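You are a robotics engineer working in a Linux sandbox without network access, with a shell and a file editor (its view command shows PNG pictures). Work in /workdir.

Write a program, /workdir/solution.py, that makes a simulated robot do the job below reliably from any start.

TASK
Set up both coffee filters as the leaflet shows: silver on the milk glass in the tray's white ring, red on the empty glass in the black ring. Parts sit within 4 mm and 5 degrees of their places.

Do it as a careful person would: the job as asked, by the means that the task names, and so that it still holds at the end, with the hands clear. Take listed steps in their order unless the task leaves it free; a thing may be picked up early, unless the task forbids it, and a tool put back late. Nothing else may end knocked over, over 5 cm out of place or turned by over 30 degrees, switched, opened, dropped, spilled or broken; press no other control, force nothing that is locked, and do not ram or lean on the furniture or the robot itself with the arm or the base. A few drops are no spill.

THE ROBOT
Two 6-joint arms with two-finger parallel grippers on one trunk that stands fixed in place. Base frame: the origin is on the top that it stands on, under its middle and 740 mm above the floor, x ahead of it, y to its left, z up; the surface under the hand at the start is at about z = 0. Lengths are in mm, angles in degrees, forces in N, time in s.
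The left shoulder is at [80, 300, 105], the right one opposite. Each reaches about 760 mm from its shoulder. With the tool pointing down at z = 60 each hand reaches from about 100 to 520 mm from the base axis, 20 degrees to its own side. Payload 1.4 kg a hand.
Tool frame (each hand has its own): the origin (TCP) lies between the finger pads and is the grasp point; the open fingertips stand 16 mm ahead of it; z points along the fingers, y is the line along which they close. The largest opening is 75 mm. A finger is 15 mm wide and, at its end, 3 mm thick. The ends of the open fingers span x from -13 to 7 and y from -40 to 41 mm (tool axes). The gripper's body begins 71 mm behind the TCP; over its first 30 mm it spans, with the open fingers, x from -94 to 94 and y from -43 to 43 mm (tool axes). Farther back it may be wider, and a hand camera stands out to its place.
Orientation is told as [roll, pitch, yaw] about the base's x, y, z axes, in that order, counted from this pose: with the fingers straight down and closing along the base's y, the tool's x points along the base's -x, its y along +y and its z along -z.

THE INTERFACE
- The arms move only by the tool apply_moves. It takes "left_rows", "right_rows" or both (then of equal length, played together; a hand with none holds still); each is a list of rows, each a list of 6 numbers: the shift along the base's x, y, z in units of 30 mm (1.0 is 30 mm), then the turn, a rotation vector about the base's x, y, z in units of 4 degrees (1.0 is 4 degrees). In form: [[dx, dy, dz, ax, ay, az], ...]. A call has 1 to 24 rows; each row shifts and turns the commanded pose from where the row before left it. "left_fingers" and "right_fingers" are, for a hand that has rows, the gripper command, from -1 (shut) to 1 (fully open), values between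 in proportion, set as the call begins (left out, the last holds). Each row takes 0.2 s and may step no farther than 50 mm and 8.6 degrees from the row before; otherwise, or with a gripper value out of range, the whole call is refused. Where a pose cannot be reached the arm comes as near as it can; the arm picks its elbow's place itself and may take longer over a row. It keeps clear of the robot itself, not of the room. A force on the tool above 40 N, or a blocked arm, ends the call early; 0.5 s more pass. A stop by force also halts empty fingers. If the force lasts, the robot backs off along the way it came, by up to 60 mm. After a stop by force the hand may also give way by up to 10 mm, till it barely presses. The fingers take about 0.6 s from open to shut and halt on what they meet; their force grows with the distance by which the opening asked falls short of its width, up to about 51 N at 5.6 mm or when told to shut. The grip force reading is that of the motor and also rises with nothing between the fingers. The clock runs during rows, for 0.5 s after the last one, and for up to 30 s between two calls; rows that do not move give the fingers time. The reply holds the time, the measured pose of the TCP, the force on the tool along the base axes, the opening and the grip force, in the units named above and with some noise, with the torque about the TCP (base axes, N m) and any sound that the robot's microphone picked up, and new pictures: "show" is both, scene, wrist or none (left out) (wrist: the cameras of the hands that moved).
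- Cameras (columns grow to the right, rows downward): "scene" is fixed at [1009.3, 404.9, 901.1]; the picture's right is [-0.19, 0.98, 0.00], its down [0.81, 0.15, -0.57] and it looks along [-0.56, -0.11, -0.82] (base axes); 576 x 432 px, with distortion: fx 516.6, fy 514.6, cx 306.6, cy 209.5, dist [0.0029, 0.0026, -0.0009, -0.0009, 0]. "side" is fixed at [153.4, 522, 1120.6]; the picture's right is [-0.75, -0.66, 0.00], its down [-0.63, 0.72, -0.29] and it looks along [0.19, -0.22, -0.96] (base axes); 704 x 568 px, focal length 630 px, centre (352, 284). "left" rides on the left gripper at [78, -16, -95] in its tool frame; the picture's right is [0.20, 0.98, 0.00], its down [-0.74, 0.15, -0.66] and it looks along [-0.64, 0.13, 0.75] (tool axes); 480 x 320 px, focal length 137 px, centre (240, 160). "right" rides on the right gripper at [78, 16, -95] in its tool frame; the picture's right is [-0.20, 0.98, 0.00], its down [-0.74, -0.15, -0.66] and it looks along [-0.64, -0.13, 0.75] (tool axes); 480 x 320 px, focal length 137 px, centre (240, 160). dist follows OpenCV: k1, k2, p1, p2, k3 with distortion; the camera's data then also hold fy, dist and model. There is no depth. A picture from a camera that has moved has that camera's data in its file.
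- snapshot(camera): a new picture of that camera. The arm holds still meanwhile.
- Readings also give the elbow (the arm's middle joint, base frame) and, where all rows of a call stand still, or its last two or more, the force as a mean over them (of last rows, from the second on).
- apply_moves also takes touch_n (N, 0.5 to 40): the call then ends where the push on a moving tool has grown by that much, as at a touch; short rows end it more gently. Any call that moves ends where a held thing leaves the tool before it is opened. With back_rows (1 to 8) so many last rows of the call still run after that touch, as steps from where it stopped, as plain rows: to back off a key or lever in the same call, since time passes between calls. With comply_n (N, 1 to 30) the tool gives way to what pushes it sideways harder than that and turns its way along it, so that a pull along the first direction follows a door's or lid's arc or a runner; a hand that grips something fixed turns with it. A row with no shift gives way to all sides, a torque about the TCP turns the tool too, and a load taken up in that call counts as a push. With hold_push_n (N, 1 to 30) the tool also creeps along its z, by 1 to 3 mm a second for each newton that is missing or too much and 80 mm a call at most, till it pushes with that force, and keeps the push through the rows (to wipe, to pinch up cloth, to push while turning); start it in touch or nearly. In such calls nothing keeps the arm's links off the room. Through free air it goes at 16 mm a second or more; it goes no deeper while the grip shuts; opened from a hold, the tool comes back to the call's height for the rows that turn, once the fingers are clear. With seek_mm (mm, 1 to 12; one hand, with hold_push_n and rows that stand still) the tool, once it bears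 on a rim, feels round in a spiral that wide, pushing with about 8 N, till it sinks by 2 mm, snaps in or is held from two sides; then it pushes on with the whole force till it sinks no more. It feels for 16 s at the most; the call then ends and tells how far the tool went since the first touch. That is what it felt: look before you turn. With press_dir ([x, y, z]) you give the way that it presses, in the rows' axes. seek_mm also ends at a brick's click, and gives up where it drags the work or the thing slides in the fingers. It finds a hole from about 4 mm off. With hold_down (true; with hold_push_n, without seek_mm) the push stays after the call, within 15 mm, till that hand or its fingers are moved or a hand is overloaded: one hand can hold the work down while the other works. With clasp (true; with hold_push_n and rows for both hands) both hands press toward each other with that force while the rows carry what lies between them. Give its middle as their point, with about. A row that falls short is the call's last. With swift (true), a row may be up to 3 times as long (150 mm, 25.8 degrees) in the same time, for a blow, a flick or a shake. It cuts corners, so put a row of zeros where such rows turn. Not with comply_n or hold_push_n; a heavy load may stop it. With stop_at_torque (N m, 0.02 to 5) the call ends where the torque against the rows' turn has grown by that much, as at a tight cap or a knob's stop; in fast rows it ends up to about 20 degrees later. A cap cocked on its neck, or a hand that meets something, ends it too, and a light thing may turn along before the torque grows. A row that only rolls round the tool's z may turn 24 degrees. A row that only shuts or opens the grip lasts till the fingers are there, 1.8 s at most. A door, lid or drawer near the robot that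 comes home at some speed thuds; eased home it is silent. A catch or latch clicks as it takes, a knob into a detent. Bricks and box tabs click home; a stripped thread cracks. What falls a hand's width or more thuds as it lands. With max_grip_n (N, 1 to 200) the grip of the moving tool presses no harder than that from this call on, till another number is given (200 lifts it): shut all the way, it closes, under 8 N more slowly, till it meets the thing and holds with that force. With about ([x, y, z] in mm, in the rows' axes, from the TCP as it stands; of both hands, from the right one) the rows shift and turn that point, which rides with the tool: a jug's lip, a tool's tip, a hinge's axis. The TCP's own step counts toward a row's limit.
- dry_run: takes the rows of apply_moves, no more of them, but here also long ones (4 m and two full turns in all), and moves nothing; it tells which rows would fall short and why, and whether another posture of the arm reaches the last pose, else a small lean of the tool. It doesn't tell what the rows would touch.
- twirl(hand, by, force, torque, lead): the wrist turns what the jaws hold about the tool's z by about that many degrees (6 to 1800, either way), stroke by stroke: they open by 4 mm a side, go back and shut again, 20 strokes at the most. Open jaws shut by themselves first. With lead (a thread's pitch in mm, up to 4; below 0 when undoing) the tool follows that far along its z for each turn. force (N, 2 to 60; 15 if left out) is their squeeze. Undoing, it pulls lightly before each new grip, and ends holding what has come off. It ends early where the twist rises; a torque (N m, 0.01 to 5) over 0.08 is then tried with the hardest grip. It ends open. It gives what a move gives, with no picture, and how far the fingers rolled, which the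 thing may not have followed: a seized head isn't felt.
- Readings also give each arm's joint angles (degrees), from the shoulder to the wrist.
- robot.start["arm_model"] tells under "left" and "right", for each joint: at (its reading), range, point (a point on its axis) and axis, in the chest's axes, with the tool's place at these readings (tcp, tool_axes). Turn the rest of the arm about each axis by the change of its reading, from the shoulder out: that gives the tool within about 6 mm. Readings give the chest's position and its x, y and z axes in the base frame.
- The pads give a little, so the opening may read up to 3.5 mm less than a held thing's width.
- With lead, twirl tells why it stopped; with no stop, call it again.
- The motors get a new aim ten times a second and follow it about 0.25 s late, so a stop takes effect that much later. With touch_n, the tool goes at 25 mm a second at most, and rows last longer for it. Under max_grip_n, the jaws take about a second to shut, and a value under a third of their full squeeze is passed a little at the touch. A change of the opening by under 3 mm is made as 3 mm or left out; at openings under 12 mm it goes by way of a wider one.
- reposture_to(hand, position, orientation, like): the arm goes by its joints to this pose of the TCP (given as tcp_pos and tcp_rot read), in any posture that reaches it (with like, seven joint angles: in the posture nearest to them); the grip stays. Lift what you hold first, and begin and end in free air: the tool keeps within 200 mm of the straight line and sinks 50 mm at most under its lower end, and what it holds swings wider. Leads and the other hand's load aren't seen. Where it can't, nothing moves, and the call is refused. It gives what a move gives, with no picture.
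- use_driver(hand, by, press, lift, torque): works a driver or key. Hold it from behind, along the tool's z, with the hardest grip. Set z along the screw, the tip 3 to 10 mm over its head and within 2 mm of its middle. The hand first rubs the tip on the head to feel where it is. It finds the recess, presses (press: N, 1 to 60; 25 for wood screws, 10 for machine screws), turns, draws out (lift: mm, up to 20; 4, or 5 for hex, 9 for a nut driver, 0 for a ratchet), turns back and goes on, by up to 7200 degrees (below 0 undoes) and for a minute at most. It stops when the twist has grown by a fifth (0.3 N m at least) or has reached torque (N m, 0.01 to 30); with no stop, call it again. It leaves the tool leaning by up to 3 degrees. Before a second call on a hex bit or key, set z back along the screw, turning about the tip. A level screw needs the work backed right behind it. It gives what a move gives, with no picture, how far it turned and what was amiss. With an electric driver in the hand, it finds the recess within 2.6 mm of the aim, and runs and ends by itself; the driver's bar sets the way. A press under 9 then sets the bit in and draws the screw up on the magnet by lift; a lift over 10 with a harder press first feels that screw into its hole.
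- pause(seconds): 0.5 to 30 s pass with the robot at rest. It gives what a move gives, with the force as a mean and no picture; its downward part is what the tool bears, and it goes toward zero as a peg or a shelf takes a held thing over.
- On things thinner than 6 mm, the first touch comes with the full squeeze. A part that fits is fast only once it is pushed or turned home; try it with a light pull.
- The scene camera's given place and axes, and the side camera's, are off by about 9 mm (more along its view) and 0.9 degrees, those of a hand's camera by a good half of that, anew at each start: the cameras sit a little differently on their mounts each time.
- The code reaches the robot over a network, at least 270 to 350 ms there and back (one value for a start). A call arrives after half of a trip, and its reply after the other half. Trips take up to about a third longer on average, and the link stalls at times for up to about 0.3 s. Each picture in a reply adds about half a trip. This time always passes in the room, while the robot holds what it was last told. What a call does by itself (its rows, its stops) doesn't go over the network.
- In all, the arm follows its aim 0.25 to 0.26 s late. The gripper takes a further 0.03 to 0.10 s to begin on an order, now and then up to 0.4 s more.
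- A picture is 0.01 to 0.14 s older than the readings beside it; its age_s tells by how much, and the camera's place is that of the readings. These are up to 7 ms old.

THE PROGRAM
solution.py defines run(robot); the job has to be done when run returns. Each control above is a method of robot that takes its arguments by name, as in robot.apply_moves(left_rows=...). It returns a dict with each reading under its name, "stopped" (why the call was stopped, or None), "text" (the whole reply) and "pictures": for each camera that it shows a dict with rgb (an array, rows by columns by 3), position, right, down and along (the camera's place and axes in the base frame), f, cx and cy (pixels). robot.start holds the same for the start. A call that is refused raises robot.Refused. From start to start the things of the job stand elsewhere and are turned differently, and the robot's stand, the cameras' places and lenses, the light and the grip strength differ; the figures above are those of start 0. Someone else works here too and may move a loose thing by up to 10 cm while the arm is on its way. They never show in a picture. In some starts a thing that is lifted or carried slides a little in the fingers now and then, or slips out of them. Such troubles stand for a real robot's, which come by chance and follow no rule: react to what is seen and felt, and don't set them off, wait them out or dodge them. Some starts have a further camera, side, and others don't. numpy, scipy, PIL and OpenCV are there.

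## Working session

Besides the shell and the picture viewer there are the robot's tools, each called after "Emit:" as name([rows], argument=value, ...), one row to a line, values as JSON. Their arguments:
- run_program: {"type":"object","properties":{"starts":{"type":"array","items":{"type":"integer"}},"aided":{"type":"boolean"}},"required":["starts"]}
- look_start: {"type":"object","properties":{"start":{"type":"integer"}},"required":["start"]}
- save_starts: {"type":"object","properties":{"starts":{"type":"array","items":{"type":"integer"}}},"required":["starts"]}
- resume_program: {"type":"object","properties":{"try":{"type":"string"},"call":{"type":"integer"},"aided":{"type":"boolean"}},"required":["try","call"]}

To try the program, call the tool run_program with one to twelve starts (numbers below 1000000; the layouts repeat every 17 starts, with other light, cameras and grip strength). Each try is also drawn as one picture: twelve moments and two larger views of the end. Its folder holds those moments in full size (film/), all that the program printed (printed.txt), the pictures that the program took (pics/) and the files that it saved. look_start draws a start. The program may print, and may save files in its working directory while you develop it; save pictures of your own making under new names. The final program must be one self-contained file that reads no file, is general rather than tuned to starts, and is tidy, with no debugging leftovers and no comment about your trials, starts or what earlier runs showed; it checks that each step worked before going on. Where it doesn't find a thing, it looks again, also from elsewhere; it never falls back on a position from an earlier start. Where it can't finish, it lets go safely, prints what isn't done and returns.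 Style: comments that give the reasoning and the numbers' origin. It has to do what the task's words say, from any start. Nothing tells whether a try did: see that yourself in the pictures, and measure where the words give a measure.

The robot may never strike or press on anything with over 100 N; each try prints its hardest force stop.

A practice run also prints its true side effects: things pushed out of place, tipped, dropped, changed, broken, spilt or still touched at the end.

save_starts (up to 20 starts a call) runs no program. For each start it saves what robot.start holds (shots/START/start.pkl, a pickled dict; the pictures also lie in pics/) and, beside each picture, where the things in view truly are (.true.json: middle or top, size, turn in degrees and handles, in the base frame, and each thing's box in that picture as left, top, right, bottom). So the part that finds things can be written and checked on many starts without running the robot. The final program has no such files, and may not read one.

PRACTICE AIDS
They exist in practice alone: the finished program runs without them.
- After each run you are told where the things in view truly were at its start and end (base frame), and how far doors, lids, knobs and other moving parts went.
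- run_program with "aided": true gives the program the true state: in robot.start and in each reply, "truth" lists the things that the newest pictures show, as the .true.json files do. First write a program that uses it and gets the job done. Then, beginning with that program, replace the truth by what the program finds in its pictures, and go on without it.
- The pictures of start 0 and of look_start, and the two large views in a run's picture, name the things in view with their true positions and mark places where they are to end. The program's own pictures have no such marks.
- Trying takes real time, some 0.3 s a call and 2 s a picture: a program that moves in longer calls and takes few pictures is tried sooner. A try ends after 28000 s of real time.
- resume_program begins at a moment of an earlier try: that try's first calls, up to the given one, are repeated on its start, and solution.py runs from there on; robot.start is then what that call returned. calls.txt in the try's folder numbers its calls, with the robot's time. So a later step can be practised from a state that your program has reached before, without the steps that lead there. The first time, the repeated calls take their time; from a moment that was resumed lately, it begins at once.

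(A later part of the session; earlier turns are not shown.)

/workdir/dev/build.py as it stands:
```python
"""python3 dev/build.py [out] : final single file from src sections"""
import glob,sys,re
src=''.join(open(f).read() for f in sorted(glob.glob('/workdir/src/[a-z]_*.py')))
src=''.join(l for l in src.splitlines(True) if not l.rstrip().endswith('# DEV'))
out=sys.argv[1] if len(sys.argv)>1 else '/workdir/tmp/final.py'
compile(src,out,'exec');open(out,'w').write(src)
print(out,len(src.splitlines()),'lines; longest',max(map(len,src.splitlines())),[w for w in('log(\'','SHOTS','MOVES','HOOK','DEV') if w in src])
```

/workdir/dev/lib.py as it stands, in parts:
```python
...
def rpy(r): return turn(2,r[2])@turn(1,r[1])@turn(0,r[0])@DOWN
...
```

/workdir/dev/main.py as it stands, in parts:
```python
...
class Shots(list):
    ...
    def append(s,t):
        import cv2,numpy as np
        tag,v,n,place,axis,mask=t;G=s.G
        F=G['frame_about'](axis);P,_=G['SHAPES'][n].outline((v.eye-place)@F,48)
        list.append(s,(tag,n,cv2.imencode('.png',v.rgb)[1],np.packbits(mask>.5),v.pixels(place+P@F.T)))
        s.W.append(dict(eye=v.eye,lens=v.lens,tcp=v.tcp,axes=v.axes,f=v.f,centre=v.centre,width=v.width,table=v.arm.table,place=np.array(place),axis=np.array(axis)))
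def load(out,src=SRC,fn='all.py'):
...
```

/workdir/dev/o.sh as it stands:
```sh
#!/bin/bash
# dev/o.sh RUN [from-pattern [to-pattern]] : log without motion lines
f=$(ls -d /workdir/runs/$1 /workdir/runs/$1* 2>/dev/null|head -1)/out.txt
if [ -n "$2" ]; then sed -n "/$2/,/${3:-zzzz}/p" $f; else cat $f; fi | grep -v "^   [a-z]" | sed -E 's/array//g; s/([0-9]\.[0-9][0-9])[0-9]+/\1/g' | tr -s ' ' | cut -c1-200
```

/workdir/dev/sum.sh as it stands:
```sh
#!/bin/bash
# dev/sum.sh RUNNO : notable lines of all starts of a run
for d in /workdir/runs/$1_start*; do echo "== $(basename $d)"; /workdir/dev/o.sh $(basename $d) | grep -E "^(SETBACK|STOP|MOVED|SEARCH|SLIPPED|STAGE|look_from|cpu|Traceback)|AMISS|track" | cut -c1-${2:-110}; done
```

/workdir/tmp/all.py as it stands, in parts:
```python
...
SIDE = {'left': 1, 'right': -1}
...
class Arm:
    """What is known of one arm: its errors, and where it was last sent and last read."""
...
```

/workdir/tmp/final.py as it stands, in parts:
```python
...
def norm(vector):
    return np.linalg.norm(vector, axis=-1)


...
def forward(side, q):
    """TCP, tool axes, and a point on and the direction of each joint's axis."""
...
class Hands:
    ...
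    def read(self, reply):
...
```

Emit:
run_program(starts=[8,14,16,18,21,27], aided=true)

```text
start 8: the program ran to its end; ended at 1436 s after 478 calls; force stops 0; side effects: none; picture: runs/019_start8/film.png
truly, at the start (base frame, mm): coffee tray middle [333.0, 257.0, 10.0], turned -23.0 degrees; milk glass middle [56.0, 145.0, 41.0], turned 168.0 degrees; silver filter saucer middle [477.0, 385.0, 9.0], turned -105.0 degrees; silver filter chamber middle [667.0, 224.0, 26.0], turned 121.0 degrees; silver filter tamper middle [257.0, -77.0, 19.0], turned 129.0 degrees; silver filter lid middle [434.0, 524.0, 16.0], turned 144.0 degrees; empty glass middle [697.0, 458.0, 41.0], turned -123.0 degrees; red filter saucer middle [421.0, 22.0, 9.0], turned 101.0 degrees; red filter chamber middle [19.0, -121.0, 26.0], turned -170.0 degrees; red filter tamper middle [551.0, 159.0, 19.0], turned 79.0 degrees; red filter lid middle [180.0, -9.0, 16.0], turned -7.0 degrees; leaflet middle [652.0, -44.0, 133.0], turned -129.0 degrees
truly, at the end (base frame, mm): coffee tray middle [333.0, 257.0, 10.0], turned -23.0 degrees; milk glass middle [275.0, 281.0, 50.0], turned -129.0 degrees; silver filter saucer middle [275.0, 281.0, 93.0], turned -111.0 degrees; silver filter chamber middle [276.0, 281.0, 119.0], turned 118.0 degrees; silver filter tamper middle [275.0, 282.0, 128.0], turned -161.0 degrees; silver filter lid middle [275.0, 281.0, 154.0], turned 109.0 degrees; empty glass middle [390.0, 232.0, 50.0], turned -129.0 degrees; red filter saucer middle [389.0, 232.0, 93.0], turned 126.0 degrees; red filter chamber middle [388.0, 232.0, 119.0], turned -37.0 degrees; red filter tamper middle [387.0, 232.0, 128.0], turned 78.0 degrees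; red filter lid middle [389.0, 232.0, 154.0], turned 59.0 degrees
Both filters are set up.

start 14: the program ran to its end; ended at 1380 s after 477 calls; force stops 0; side effects: none; picture: runs/019_start14/film.png
truly, at the start (base frame, mm): coffee tray middle [304.0, 87.0, 10.0], turned -90.0 degrees; milk glass middle [375.0, -260.0, 41.0], turned -119.0 degrees; silver filter saucer middle [459.0, 332.0, 9.0], turned 165.0 degrees; silver filter chamber middle [300.0, 294.0, 26.0], turned 15.0 degrees; silver filter tamper middle [141.0, 50.0, 19.0], turned 108.0 degrees; silver filter lid middle [133.0, 149.0, 16.0], turned 105.0 degrees; empty glass middle [444.0, 214.0, 41.0], turned -121.0 degrees; red filter saucer middle [271.0, -148.0, 9.0], turned -84.0 degrees; red filter chamber middle [159.0, -227.0, 26.0], turned -73.0 degrees; red filter tamper middle [210.0, 342.0, 19.0], turned 177.0 degrees; red filter lid middle [481.0, -317.0, 16.0], turned 90.0 degrees; leaflet middle [628.0, -8.0, 133.0], turned -83.0 degrees
truly, at the end (base frame, mm): coffee tray middle [304.0, 87.0, 10.0], turned -90.0 degrees; milk glass middle [305.0, 148.0, 50.0], turned -66.0 degrees; silver filter saucer middle [304.0, 149.0, 93.0], turned 142.0 degrees; silver filter chamber middle [305.0, 148.0, 119.0], turned -14.0 degrees; silver filter tamper middle [305.0, 148.0, 128.0], turned 127.0 degrees; silver filter lid middle [305.0, 148.0, 154.0], turned 95.0 degrees; empty glass middle [305.0, 25.0, 50.0], turned -166.0 degrees; red filter saucer middle [304.0, 25.0, 93.0], turned -68.0 degrees; red filter chamber middle [303.0, 25.0, 119.0], turned -62.0 degrees; red filter tamper middle [304.0, 24.0, 128.0], turned 69.0 degrees; red filter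 lid middle [304.0, 24.0, 154.0], turned 135.0 degrees
Setback: the silver tamper does not show between the fingers.
Both filters are set up.

start 16: the program ran to its end; ended at 1191 s after 402 calls; force stops 0; side effects: none; picture: runs/019_start16/film.png
truly, at the start (base frame, mm): coffee tray middle [303.0, 142.0, 10.0], turned -89.0 degrees; milk glass middle [433.0, 131.0, 41.0], turned 159.0 degrees; silver filter saucer middle [214.0, 334.0, 9.0], turned 3.0 degrees; silver filter chamber middle [418.0, 573.0, 26.0], turned 24.0 degrees; silver filter tamper middle [255.0, -81.0, 19.0], turned 136.0 degrees; silver filter lid middle [164.0, 114.0, 16.0], turned -176.0 degrees; empty glass middle [369.0, 324.0, 41.0], turned -14.0 degrees; red filter saucer middle [136.0, -82.0, 9.0], turned 93.0 degrees; red filter chamber middle [390.0, -356.0, 26.0], turned 152.0 degrees; red filter tamper middle [431.0, 461.0, 19.0], turned 54.0 degrees; red filter lid middle [410.0, -110.0, 16.0], turned 12.0 degrees; leaflet middle [616.0, 148.0, 133.0], turned -95.0 degrees
truly, at the end (base frame, mm): coffee tray middle [303.0, 142.0, 10.0], turned -89.0 degrees; milk glass middle [302.0, 204.0, 50.0], turned 162.0 degrees; silver filter saucer middle [301.0, 203.0, 93.0], turned -61.0 degrees; silver filter chamber middle [301.0, 204.0, 119.0], turned -45.0 degrees; silver filter tamper middle [301.0, 204.0, 128.0], turned 178.0 degrees; silver filter lid middle [300.0, 204.0, 154.0], turned -106.0 degrees; empty glass middle [304.0, 79.0, 50.0], turned -70.0 degrees; red filter saucer middle [303.0, 80.0, 93.0], turned 130.0 degrees; red filter chamber middle [303.0, 79.0, 119.0], turned -150.0 degrees; red filter tamper middle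 [302.0, 80.0, 128.0], turned -14.0 degrees; red filter lid middle [303.0, 79.0, 154.0], turned 9.0 degrees
Both filters are set up.

start 18: the program ran to its end; ended at 1352 s after 475 calls; force stops 0; side effects: none; picture: runs/019_start18/film.png
truly, at the start (base frame, mm): coffee tray middle [371.0, 283.0, 10.0], turned -142.0 degrees; milk glass middle [366.0, 76.0, 41.0], turned 72.0 degrees; silver filter saucer middle [480.0, 549.0, 9.0], turned -109.0 degrees; silver filter chamber middle [557.0, 413.0, 26.0], turned -88.0 degrees; silver filter tamper middle [140.0, 98.0, 19.0], turned -35.0 degrees; silver filter lid middle [655.0, 495.0, 16.0], turned 26.0 degrees; empty glass middle [623.0, 265.0, 41.0], turned 42.0 degrees; red filter saucer middle [496.0, 139.0, 9.0], turned -136.0 degrees; red filter chamber middle [292.0, -83.0, 26.0], turned 42.0 degrees; red filter tamper middle [806.0, 336.0, 19.0], turned -79.0 degrees; red filter lid middle [131.0, -47.0, 16.0], turned -16.0 degrees; leaflet middle [553.0, -86.0, 133.0], turned -127.0 degrees
truly, at the end (base frame, mm): coffee tray middle [371.0, 283.0, 10.0], turned -142.0 degrees; milk glass middle [420.0, 322.0, 50.0], turned 113.0 degrees; silver filter saucer middle [419.0, 322.0, 93.0], turned -137.0 degrees; silver filter chamber middle [420.0, 322.0, 119.0], turned -67.0 degrees; silver filter tamper middle [419.0, 321.0, 128.0], turned 4.0 degrees; silver filter lid middle [419.0, 322.0, 154.0], turned -8.0 degrees; empty glass middle [322.0, 243.0, 50.0], turned 34.0 degrees; red filter saucer middle [322.0, 244.0, 93.0], turned -127.0 degrees; red filter chamber middle [322.0, 245.0, 119.0], turned 90.0 degrees; red filter tamper middle [321.0, 246.0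, 128.0], turned -114.0 degrees; red filter lid middle [322.0, 245.0, 154.0], turned 42.0 degrees; leaflet middle [553.0, -86.0, 133.0], turned -127.0 degrees
Both filters are set up.

start 21: the program ran to its end; ended at 1376 s after 508 calls; force stops 0; side effects: none; picture: runs/019_start21/film.png
truly, at the start (base frame, mm): coffee tray middle [318.0, -281.0, 10.0], turned -160.0 degrees; milk glass middle [730.0, -606.0, 41.0], turned 129.0 degrees; silver filter saucer middle [174.0, 131.0, 9.0], turned 156.0 degrees; silver filter chamber middle [370.0, -54.0, 26.0], turned 135.0 degrees; silver filter tamper middle [443.0, -431.0, 19.0], turned 131.0 degrees; silver filter lid middle [46.0, -114.0, 16.0], turned 98.0 degrees; empty glass middle [233.0, -110.0, 41.0], turned -60.0 degrees; red filter saucer middle [478.0, -576.0, 9.0], turned -37.0 degrees; red filter chamber middle [586.0, -452.0, 26.0], turned 10.0 degrees; red filter tamper middle [302.0, 59.0, 19.0], turned 100.0 degrees; red filter lid middle [773.0, -368.0, 16.0], turned 16.0 degrees; leaflet middle [564.0, 37.0, 133.0], turned -51.0 degrees
truly, at the end (base frame, mm): coffee tray middle [318.0, -281.0, 10.0], turned -160.0 degrees; milk glass middle [377.0, -259.0, 50.0], turned 180.0 degrees; silver filter saucer middle [376.0, -260.0, 93.0], turned 89.0 degrees; silver filter chamber middle [375.0, -260.0, 119.0], turned 105.0 degrees; silver filter tamper middle [376.0, -261.0, 128.0], turned 130.0 degrees; silver filter lid middle [375.0, -261.0, 154.0], turned 70.0 degrees; empty glass middle [259.0, -302.0, 50.0], turned -107.0 degrees; red filter saucer middle [259.0, -302.0, 93.0], turned -14.0 degrees; red filter chamber middle [259.0, -303.0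, 119.0], turned 16.0 degrees; red filter tamper middle [258.0, -304.0, 128.0], turned 38.0 degrees; red filter lid middle [259.0, -302.0, 154.0], turned 29.0 degrees; leaflet middle [564.0, 37.0, 133.0], turned -51.0 degrees
Setback: the milk glass does not show between the fingers.
Both filters are set up.

start 27: the program ran to its end; ended at 1281 s after 456 calls; force stops 0; side effects: none; picture: runs/019_start27/film.png
truly, at the start (base frame, mm): coffee tray middle [375.0, -289.0, 10.0], turned -127.0 degrees; milk glass middle [580.0, -346.0, 41.0], turned 141.0 degrees; silver filter saucer middle [374.0, 51.0, 9.0], turned 137.0 degrees; silver filter chamber middle [424.0, -65.0, 26.0], turned -33.0 degrees; silver filter tamper middle [380.0, -519.0, 19.0], turned 39.0 degrees; silver filter lid middle [271.0, -138.0, 16.0], turned -42.0 degrees; empty glass middle [230.0, -10.0, 41.0], turned -120.0 degrees; red filter saucer middle [480.0, -427.0, 9.0], turned 76.0 degrees; red filter chamber middle [719.0, -400.0, 26.0], turned 158.0 degrees; red filter tamper middle [326.0, -73.0, 19.0], turned 140.0 degrees; red filter lid middle [607.0, -533.0, 16.0], turned 161.0 degrees; leaflet middle [673.0, -76.0, 133.0], turned -41.0 degrees
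truly, at the end (base frame, mm): coffee tray middle [375.0, -289.0, 10.0], turned -127.0 degrees; milk glass middle [414.0, -240.0, 50.0], turned 155.0 degrees; silver filter saucer middle [413.0, -239.0, 93.0], turned 89.0 degrees; silver filter chamber middle [413.0, -239.0, 119.0], turned -56.0 degrees; silver filter tamper middle [413.0, -240.0, 128.0], turned 77.0 degrees; silver filter lid middle [413.0, -239.0, 154.0], turned -70.0 degrees; empty glass middle [336.0, -337.0, 50.0], turned 162.0 degrees; red filter saucer middle [336.0, -337.0, 93.0], turned 64.0 degrees; red filter chamber middle [335.0, -338.0, 119.0], turned 127.0 degrees; red filter tamper middle [336.0, -338.0, 128.0], turned 92.0 degrees; red filter lid middle [335.0, -338.0, 154.0], turned 166.0 degrees
Both filters are set up.
```

```bash
cd /workdir; cp -r src tmp/src_019; python3 dev/build.py tmp/safe_019.py; dev/sum.sh 019 130; for s in 14 21; do grep -B9 -A3 "^SETBACK" runs/019_start$s/out.txt | grep -v "^   [a-z]" | tr -s ' ' | cut -c1-150; done
```

```text
tmp/safe_019.py 1670 lines; longest 126 []
== 019_start14
MOVED silver tamper [154.77 47.45 0.32] [108.41 82.7 -0. ] 0.86 1.0
SETBACK silver tamper 936.2 the silver tamper does not show between the fingers
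cpu 100.95 MB 414
== 019_start16
cpu 92.02 MB 413
== 019_start18
STAGE red tamper [375. 675. 0.] 24.92 [-63.49 27.88 127.97 -45.06 55.09 37.94]
MOVED red tamper [378. 679.75 0. ] [386.55 669.88 -0. ] 0.9 1.0
STAGE red tamper [250. 25. 0.] 84.2 [ 53.35 8.38 113.97 38.08 88.21 1.16]
cpu 93.10 MB 356
== 019_start21
STAGE red lid [ 350. -650. 0.] 59.56 [-63.39 15.02 130.33 -24.32 61.33 10.71]
SETBACK milk glass 370.1 the milk glass does not show between the fingers
STAGE milk glass [ 575. -300. 0.] 27.25 [-10.38 22.62 119.04 -29.41 54. -16.83]
cpu 99.74 MB 362
== 019_start27
STAGE red chamber [150. 100. 0.] 25.98 [ 75.06 3.05 136.79 -17.9 79.24 -6.83]
 track milk glass w 56.6 [ -0.37 -10.61 10.59] lean [ 0.6 0.2 -0.28] 0.77 0.76 -> [ 3.83 -0.35 -13.13]
 track milk glass w 56.2 [1.02 3.84 3.56] lean [ 0.41 -2.88 -0.2 ] 0.67 0.75 -> [2.32 0.63 3.64]
cpu 95.82 MB 368
== 019_start8
MOVED silver chamber [678.7 225.57 0.1 ] [697.27 284.43 -0. ] 0.84 1.0
STAGE empty glass [325. 0. 0.] 38.25 [ 50.06 -2.42 135.04 -6.92 92.33 1.32]
STAGE silver chamber [325. 550. 0.] 60.22 [-46.35 -4.27 136.06 5.24 82.3 -9.47]
STAGE red tamper [300. 75. 0.] 77.27 [ 44.62 5.37 117.35 38.26 91.5 1.2 ]
cpu 100.54 MB 382
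 locate silver tamper [154.77 47.45 0.32] [-0.23 -1.05 -0.72] 0.9 1.0 -> [-0.43 -0.59 0.03]
MOVED silver tamper [154.77 47.45 0.32] [108.41 82.7 -0. ] 0.86 1.0
 no silver tamper score 0.03 shown 1.0 dist 160.36
 locate silver tamper [154.7 47.48 0.34] None
SETBACK silver tamper 936.2 the silver tamper does not show between the fingers
MOUNT silver tamper 939.1 left tilt 10 0 gap 20.51 2.68 [ 73. -8.04 129.98 54.23 91.51 16.41]
MOUNT milk glass 351.8 right tilt 72.5 0 gap 33.07 10.02 [-23.27 63.49 47.87 -4.53 93.42 -2.63]
 locate milk glass [ 730.66 -603.58 -0.01] [-0.71 -0.2 0.41] 0.56 0.92 -> [-0.34 -0.4 0.35]
 no milk glass score 0.38 shown 1.0 dist 135.13
 locate milk glass [ 730.65 -603.65 -0. ] None
SETBACK milk glass 370.1 the milk glass does not show between the fingers
MOUNT milk glass 372.9 right tilt 72.5 0 gap 34.56 10.57 [-26.06 64.83 45. -2.54 81.35 -6.59]
```

```bash
cd /workdir; python3 dev/show.py 019_start27 | cut -c1-330; dev/o.sh 019_start27 "MOUNT milk" "CK empty" | cut -c1-140; grep -h "match" runs/019_start27/out.txt | head -12 | tr '\n' ';'
```

```text
0:lo-rch 1:lo-rch 2:sh-rch 3:ta-rch 4:lo-mgl 5:lo-mgl 6:sh-mgl 7:tr-mgl 8:tr-mgl 9:lo-wri 10:en-wri 11:do-wri 12:in-mgl 13:in-mgl 14:in-mgl 15:in-mgl 16:lo-egl 17:lo-egl 18:sh-egl 19:lo-bri 20:en-bri 21:do-bri 22:in-egl 23:in-egl 24:in-egl 25:in-egl 26:lo-ssa 27:lo-ssa 28:sh-ssa 29:lo-mgl 30:en-mgl 31:do-mgl 32:in-ssa 33:in-ssa 
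MOUNT milk glass 331.8 right tilt 25 0 gap 58.47 3.04 [-5.1 42.45 59.04 50.68 90.14 -0.72]
 locate milk glass [ 580.55 -346.73 0.23] [-0.99 -0.04 1.44] 0.8 1.0 -> [ 0.31 -0.32 0.17]
 locate milk glass [ 580.5 -346.65 0.24] [-1.37 0.55 0.88] 0.8 0.91 -> [-0.14 0.26 0.1 ]
 lowered [0.19 0.49 1.03]
 trimmed [0.19 0.49 1.03]
 shut 55.8
 held [ 0.55 -0.46 0.74] bias [ 0.86 0.15 -1.29] 0.79 0.69
 track milk glass w 56.6 [ -0.37 -10.61 10.59] lean [ 0.6 0.2 -0.28] 0.77 0.76 -> [ 3.83 -0.35 -13.13]
 track milk glass w 56.2 [1.02 3.84 3.56] lean [ 0.41 -2.88 -0.2 ] 0.67 0.75 -> [2.32 0.63 3.64]
 locate white ring [ 413.15 -239.75 9.05] [-0.77 -0.42 2.36] 0.95 0.56 -> [ 0.55 -0.37 0.11]
 lowered [-0.74 0.12 -1.03]
 lowered [-0.68 -0.04 2.29]
 inspect [ 0.59 -0.48 0.79] [0.01 0.22] 0.71 1.0 162.55
 inspect [ 0.57 -0.28 0.9 ] [0.03 0.21] 0.71 1.0 127.08
 inspect [ 1.24 -0.72 0.86] [-0.04 -0.08] 0.75 1.0 144.78
 inspect [ 1.65 -0.15 1.2 ] [-0.05 -0.13] 0.77 1.0 159.86
PLACED milk glass base [ 1.35 -0.54] high 0.16 lean 0.07 4 True
RING [ 1.35 -0.57] 
CK empty_glass call 137
   match [0 0] 1.0 0.87;   match [ 1 -1] 1.0 0.73;   match [0 0] 1.0 0.69;   match [-7 -2] 1.67 0.3;   match [4 1] 1.53 0.39;   match [0 0] 1.0 0.67;   match [0 0] 1.0 0.64;   match [0 0] 1.0 0.72;   match [0 0] 1.0 0.67;   match [0 0] 1.0 0.68;   match [0 0] 1.0 0.92;   match [0 0] 1.0 0.66;
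```

```bash
cd /workdir; python3 dev/show.py 019_start27 6:12
```

```text
(no output)
```

View /workdir/tmp/m.png

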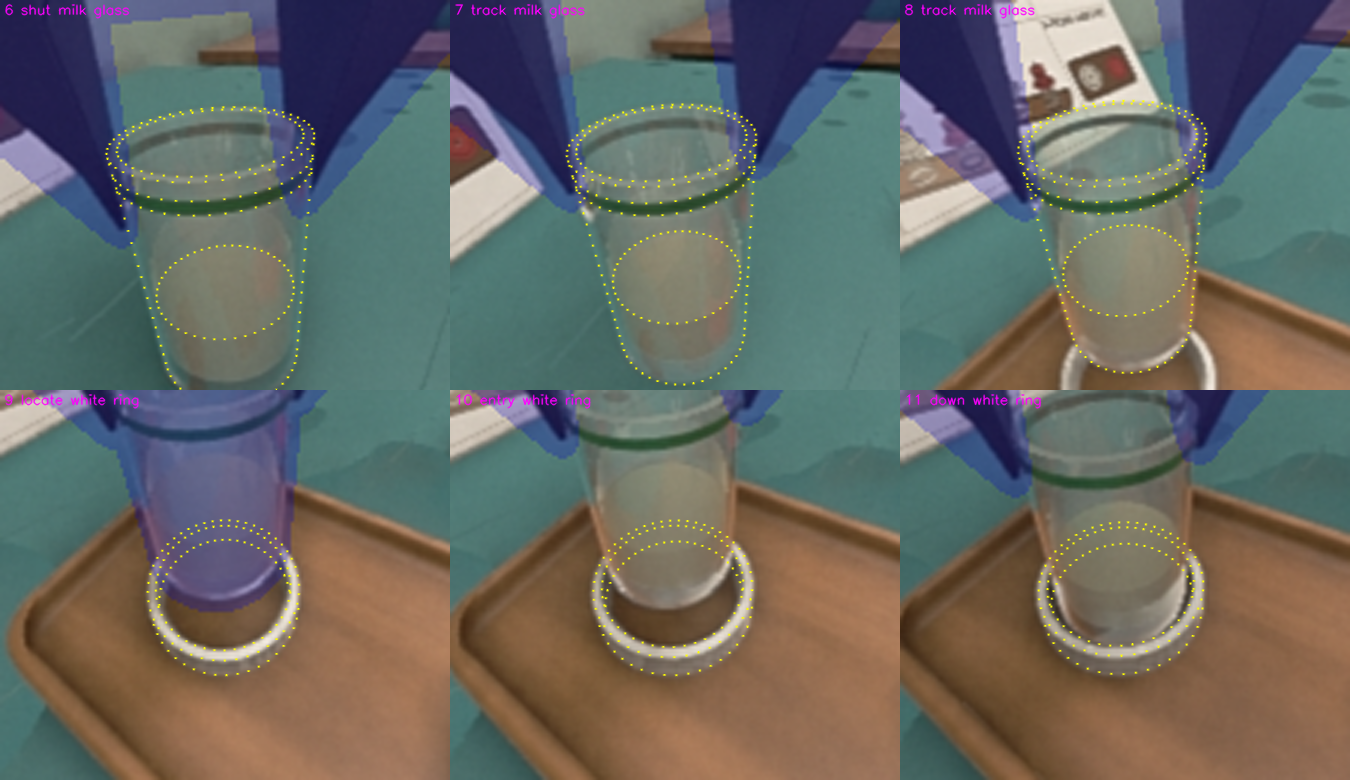

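```bash
cd /workdir; cat > tmp/h.py <<'EOF'
exec(open('/workdir/dev/lib.py').read())
import json
M={h:[] for h in SIDE};K=[]
def add(st,pics):
    for h in SIDE:
        p=pics[h];R=rpy(st[h+'_tcp_rot']);a=Arm(h)
        L=np.array([p['right'],p['down'],p['along']])@R
        q=np.delete(st[h+'_joint angles'],2)
        M[h].append(np.r_[(np.array(p['position'])-st[h+'_tcp_pos'])@R-a.mount,np.degrees(np.abs(L-a.lens).max()),p['f'],p['cx'],p['cy'],norm(forward(a.side,q)[0]-st[h+'_tcp_pos']),'dist' in p])
for f in sorted(glob.glob('shots/*/start.pkl')):
    st=pickle.load(open(f,'rb'));add(st,st['pictures'])
for d in sorted(glob.glob('runs/01[689]*')):
    try:st=pickle.load(open(d+'/calls.pkl','rb'))[0][2]
    except Exception:continue
    add(st,{h:json.load(open(f'{d}/pics/000_{h}.json')) for h in SIDE})
for h in SIDE:print(h,len(M[h]),np.min(M[h],0),np.max(M[h],0))
print([ (j['range']) for j in st['arm_model']['left']['joints']] if 'joints' in st['arm_model']['left'] else st['arm_model']['left'])
EOF
python3 tmp/h.py
```

```text
left 31 [ -0.51  -0.72  -0.01   0.02 137.2  240.   160.     0.15   0.  ] [  0.88   0.24   0.89   0.15 137.2  240.   160.     0.54   0.  ]
right 31 [ -1.22  -0.73  -0.7    0.01 137.2  240.   160.     0.15   0.  ] [  0.99   1.41  -0.23   0.18 137.2  240.   160.     0.57   0.  ]
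{'at': [-57.05, 2.47, 0.01, 103.27, 75.21, 90.58, -56.57], 'range': [[-148.0, 173.0], [-88.0, 118.0], [0.0, 0.0], [2.0, 175.0], [-88.0, 88.0], [2.0, 178.0], [-118.0, 118.0]], 'point': [[60.0, 300.0, -40.9], [70.9, 316.8, 0.0], [70.9, 316.8, 0.0], [77.1, 326.3, 263.8], [214.2, 537.9, 255.1], [235.0, 570.0, 180.4], [212.9, 536.5, 145.8]], 'axis': [[0.0, 0.0, -1.0], [-0.8391, 0.5439, 0.0], [0.0, 0.0, 0.0], [-0.8391, 0.5439, 0.0], [-0.8391, 0.5439, 0.0], [0.5438, 0.839, -0.0166], [0.0175, 0.0084, 0.9998]], 'slides': [False, False, False, False, False, False, False], 'tcp': [166.6, 535.1, 15.6], 'tool_axes': [[-0.9998, -0.0081, 0.0176], [-0.0083, 0.9999, -0.0083], [-0.0175, -0.0084, -0.9998]]}
```

Emit:
save_starts(starts=[100001,200002,300003,400004,500005,600006,700007,800008,900009,999999])

```text
shots/100001: start.pkl, pics/000_scene.true.json, pics/000_right.true.json, pics/000_left.true.json, pics/000_side.true.json
shots/200002: start.pkl, pics/000_scene.true.json, pics/000_right.true.json, pics/000_left.true.json, pics/000_side.true.json
shots/300003: start.pkl, pics/000_scene.true.json, pics/000_right.true.json, pics/000_left.true.json, pics/000_side.true.json
shots/400004: start.pkl, pics/000_scene.true.json, pics/000_right.true.json, pics/000_left.true.json, pics/000_side.true.json
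shots/500005: start.pkl, pics/000_scene.true.json, pics/000_right.true.json, pics/000_left.true.json, pics/000_side.true.json
shots/600006: start.pkl, pics/000_scene.true.json, pics/000_right.true.json, pics/000_left.true.json, pics/000_side.true.json
shots/700007: start.pkl, pics/000_scene.true.json, pics/000_right.true.json, pics/000_left.true.json, pics/000_side.true.json
shots/800008: start.pkl, pics/000_scene.true.json, pics/000_right.true.json, pics/000_left.true.json, pics/000_side.true.json
shots/900009: start.pkl, pics/000_scene.true.json, pics/000_right.true.json, pics/000_left.true.json, pics/000_side.true.json
shots/999999: start.pkl, pics/000_scene.true.json, pics/000_right.true.json, pics/000_left.true.json, pics/000_side.true.json
```

```bash
cd /workdir; python3 tmp/h.py | head -2; python3 - <<'EOF'
import pickle,glob,numpy as np
for f in sorted(glob.glob('/workdir/shots/??????/start.pkl')):
    s=pickle.load(open(f,'rb'));print(f.split('/')[3],s['left_tcp_pos'],s['right_tcp_pos'],s['left_tcp_rot'],s['right_tcp_rot'],s['chest position'])
EOF
```

```text
left 41 [ -2.95  -0.75  -0.01   0.02 137.2  240.   160.     0.12   0.  ] [  0.88   0.37   3.75   0.15 137.2  240.   160.     0.54   0.  ]
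right 41 [ -1.22  -0.97  -0.7    0.01 137.2  240.   160.     0.15   0.  ] [  0.99   1.41  -0.23   0.18 137.2  240.   160.     0.57   0.  ]
100001 [397.9, 294.1, 117.6] [398.1, -294.1, 125.0] [-0.7, 0.2, 0.1] [0.5, 0.3, -0.1] [-0.1, 0.2, 105.2]
200002 [398.0, 293.7, 125.1] [397.4, -294.2, 125.1] [-0.6, -0.1, 0.2] [0.6, 0.7, -0.3] [0.0, -0.1, 104.9]
300003 [305.6, 294.5, 128.4] [158.4, -538.5, 125.0] [-0.7, 0.1, 0.3] [0.4, 0.9, -0.6] [-0.2, 0.0, 104.9]
400004 [306.1, 293.9, 120.4] [159.1, -538.0, 125.2] [-0.7, 0.1, 0.1] [0.4, 0.8, -0.5] [-0.1, -0.1, 105.1]
500005 [397.9, 293.4, 118.8] [305.8, -294.4, 127.7] [-0.7, 0.1, 0.1] [0.5, -0.1, -0.3] [0.0, 0.1, 105.0]
600006 [166.5, 535.2, 120.6] [396.1, -294.6, 127.4] [-0.5, 1.0, 0.5] [0.5, 0.5, -0.2] [-0.1, 0.1, 104.9]
700007 [298.5, 241.9, 129.0] [158.4, -538.3, 124.8] [-0.7, 0.3, -0.4] [0.3, 0.9, -0.5] [-0.0, 0.1, 104.9]
800008 [398.3, 292.8, 116.8] [398.1, -293.3, 124.6] [-0.9, 0.1, 0.1] [0.8, 0.6, -0.1] [-0.0, 0.0, 105.0]
900009 [396.7, 293.6, 123.7] [156.4, -533.1, 120.2] [-0.7, 0.4, 0.2] [1.6, 1.4, -0.2] [-0.0, -0.1, 104.9]
999999 [199.7, 626.1, 115.6] [395.5, -294.5, 127.4] [0.3, 0.5, 0.7] [0.5, 0.5, -0.2] [0.0, -0.0, 105.1]
```

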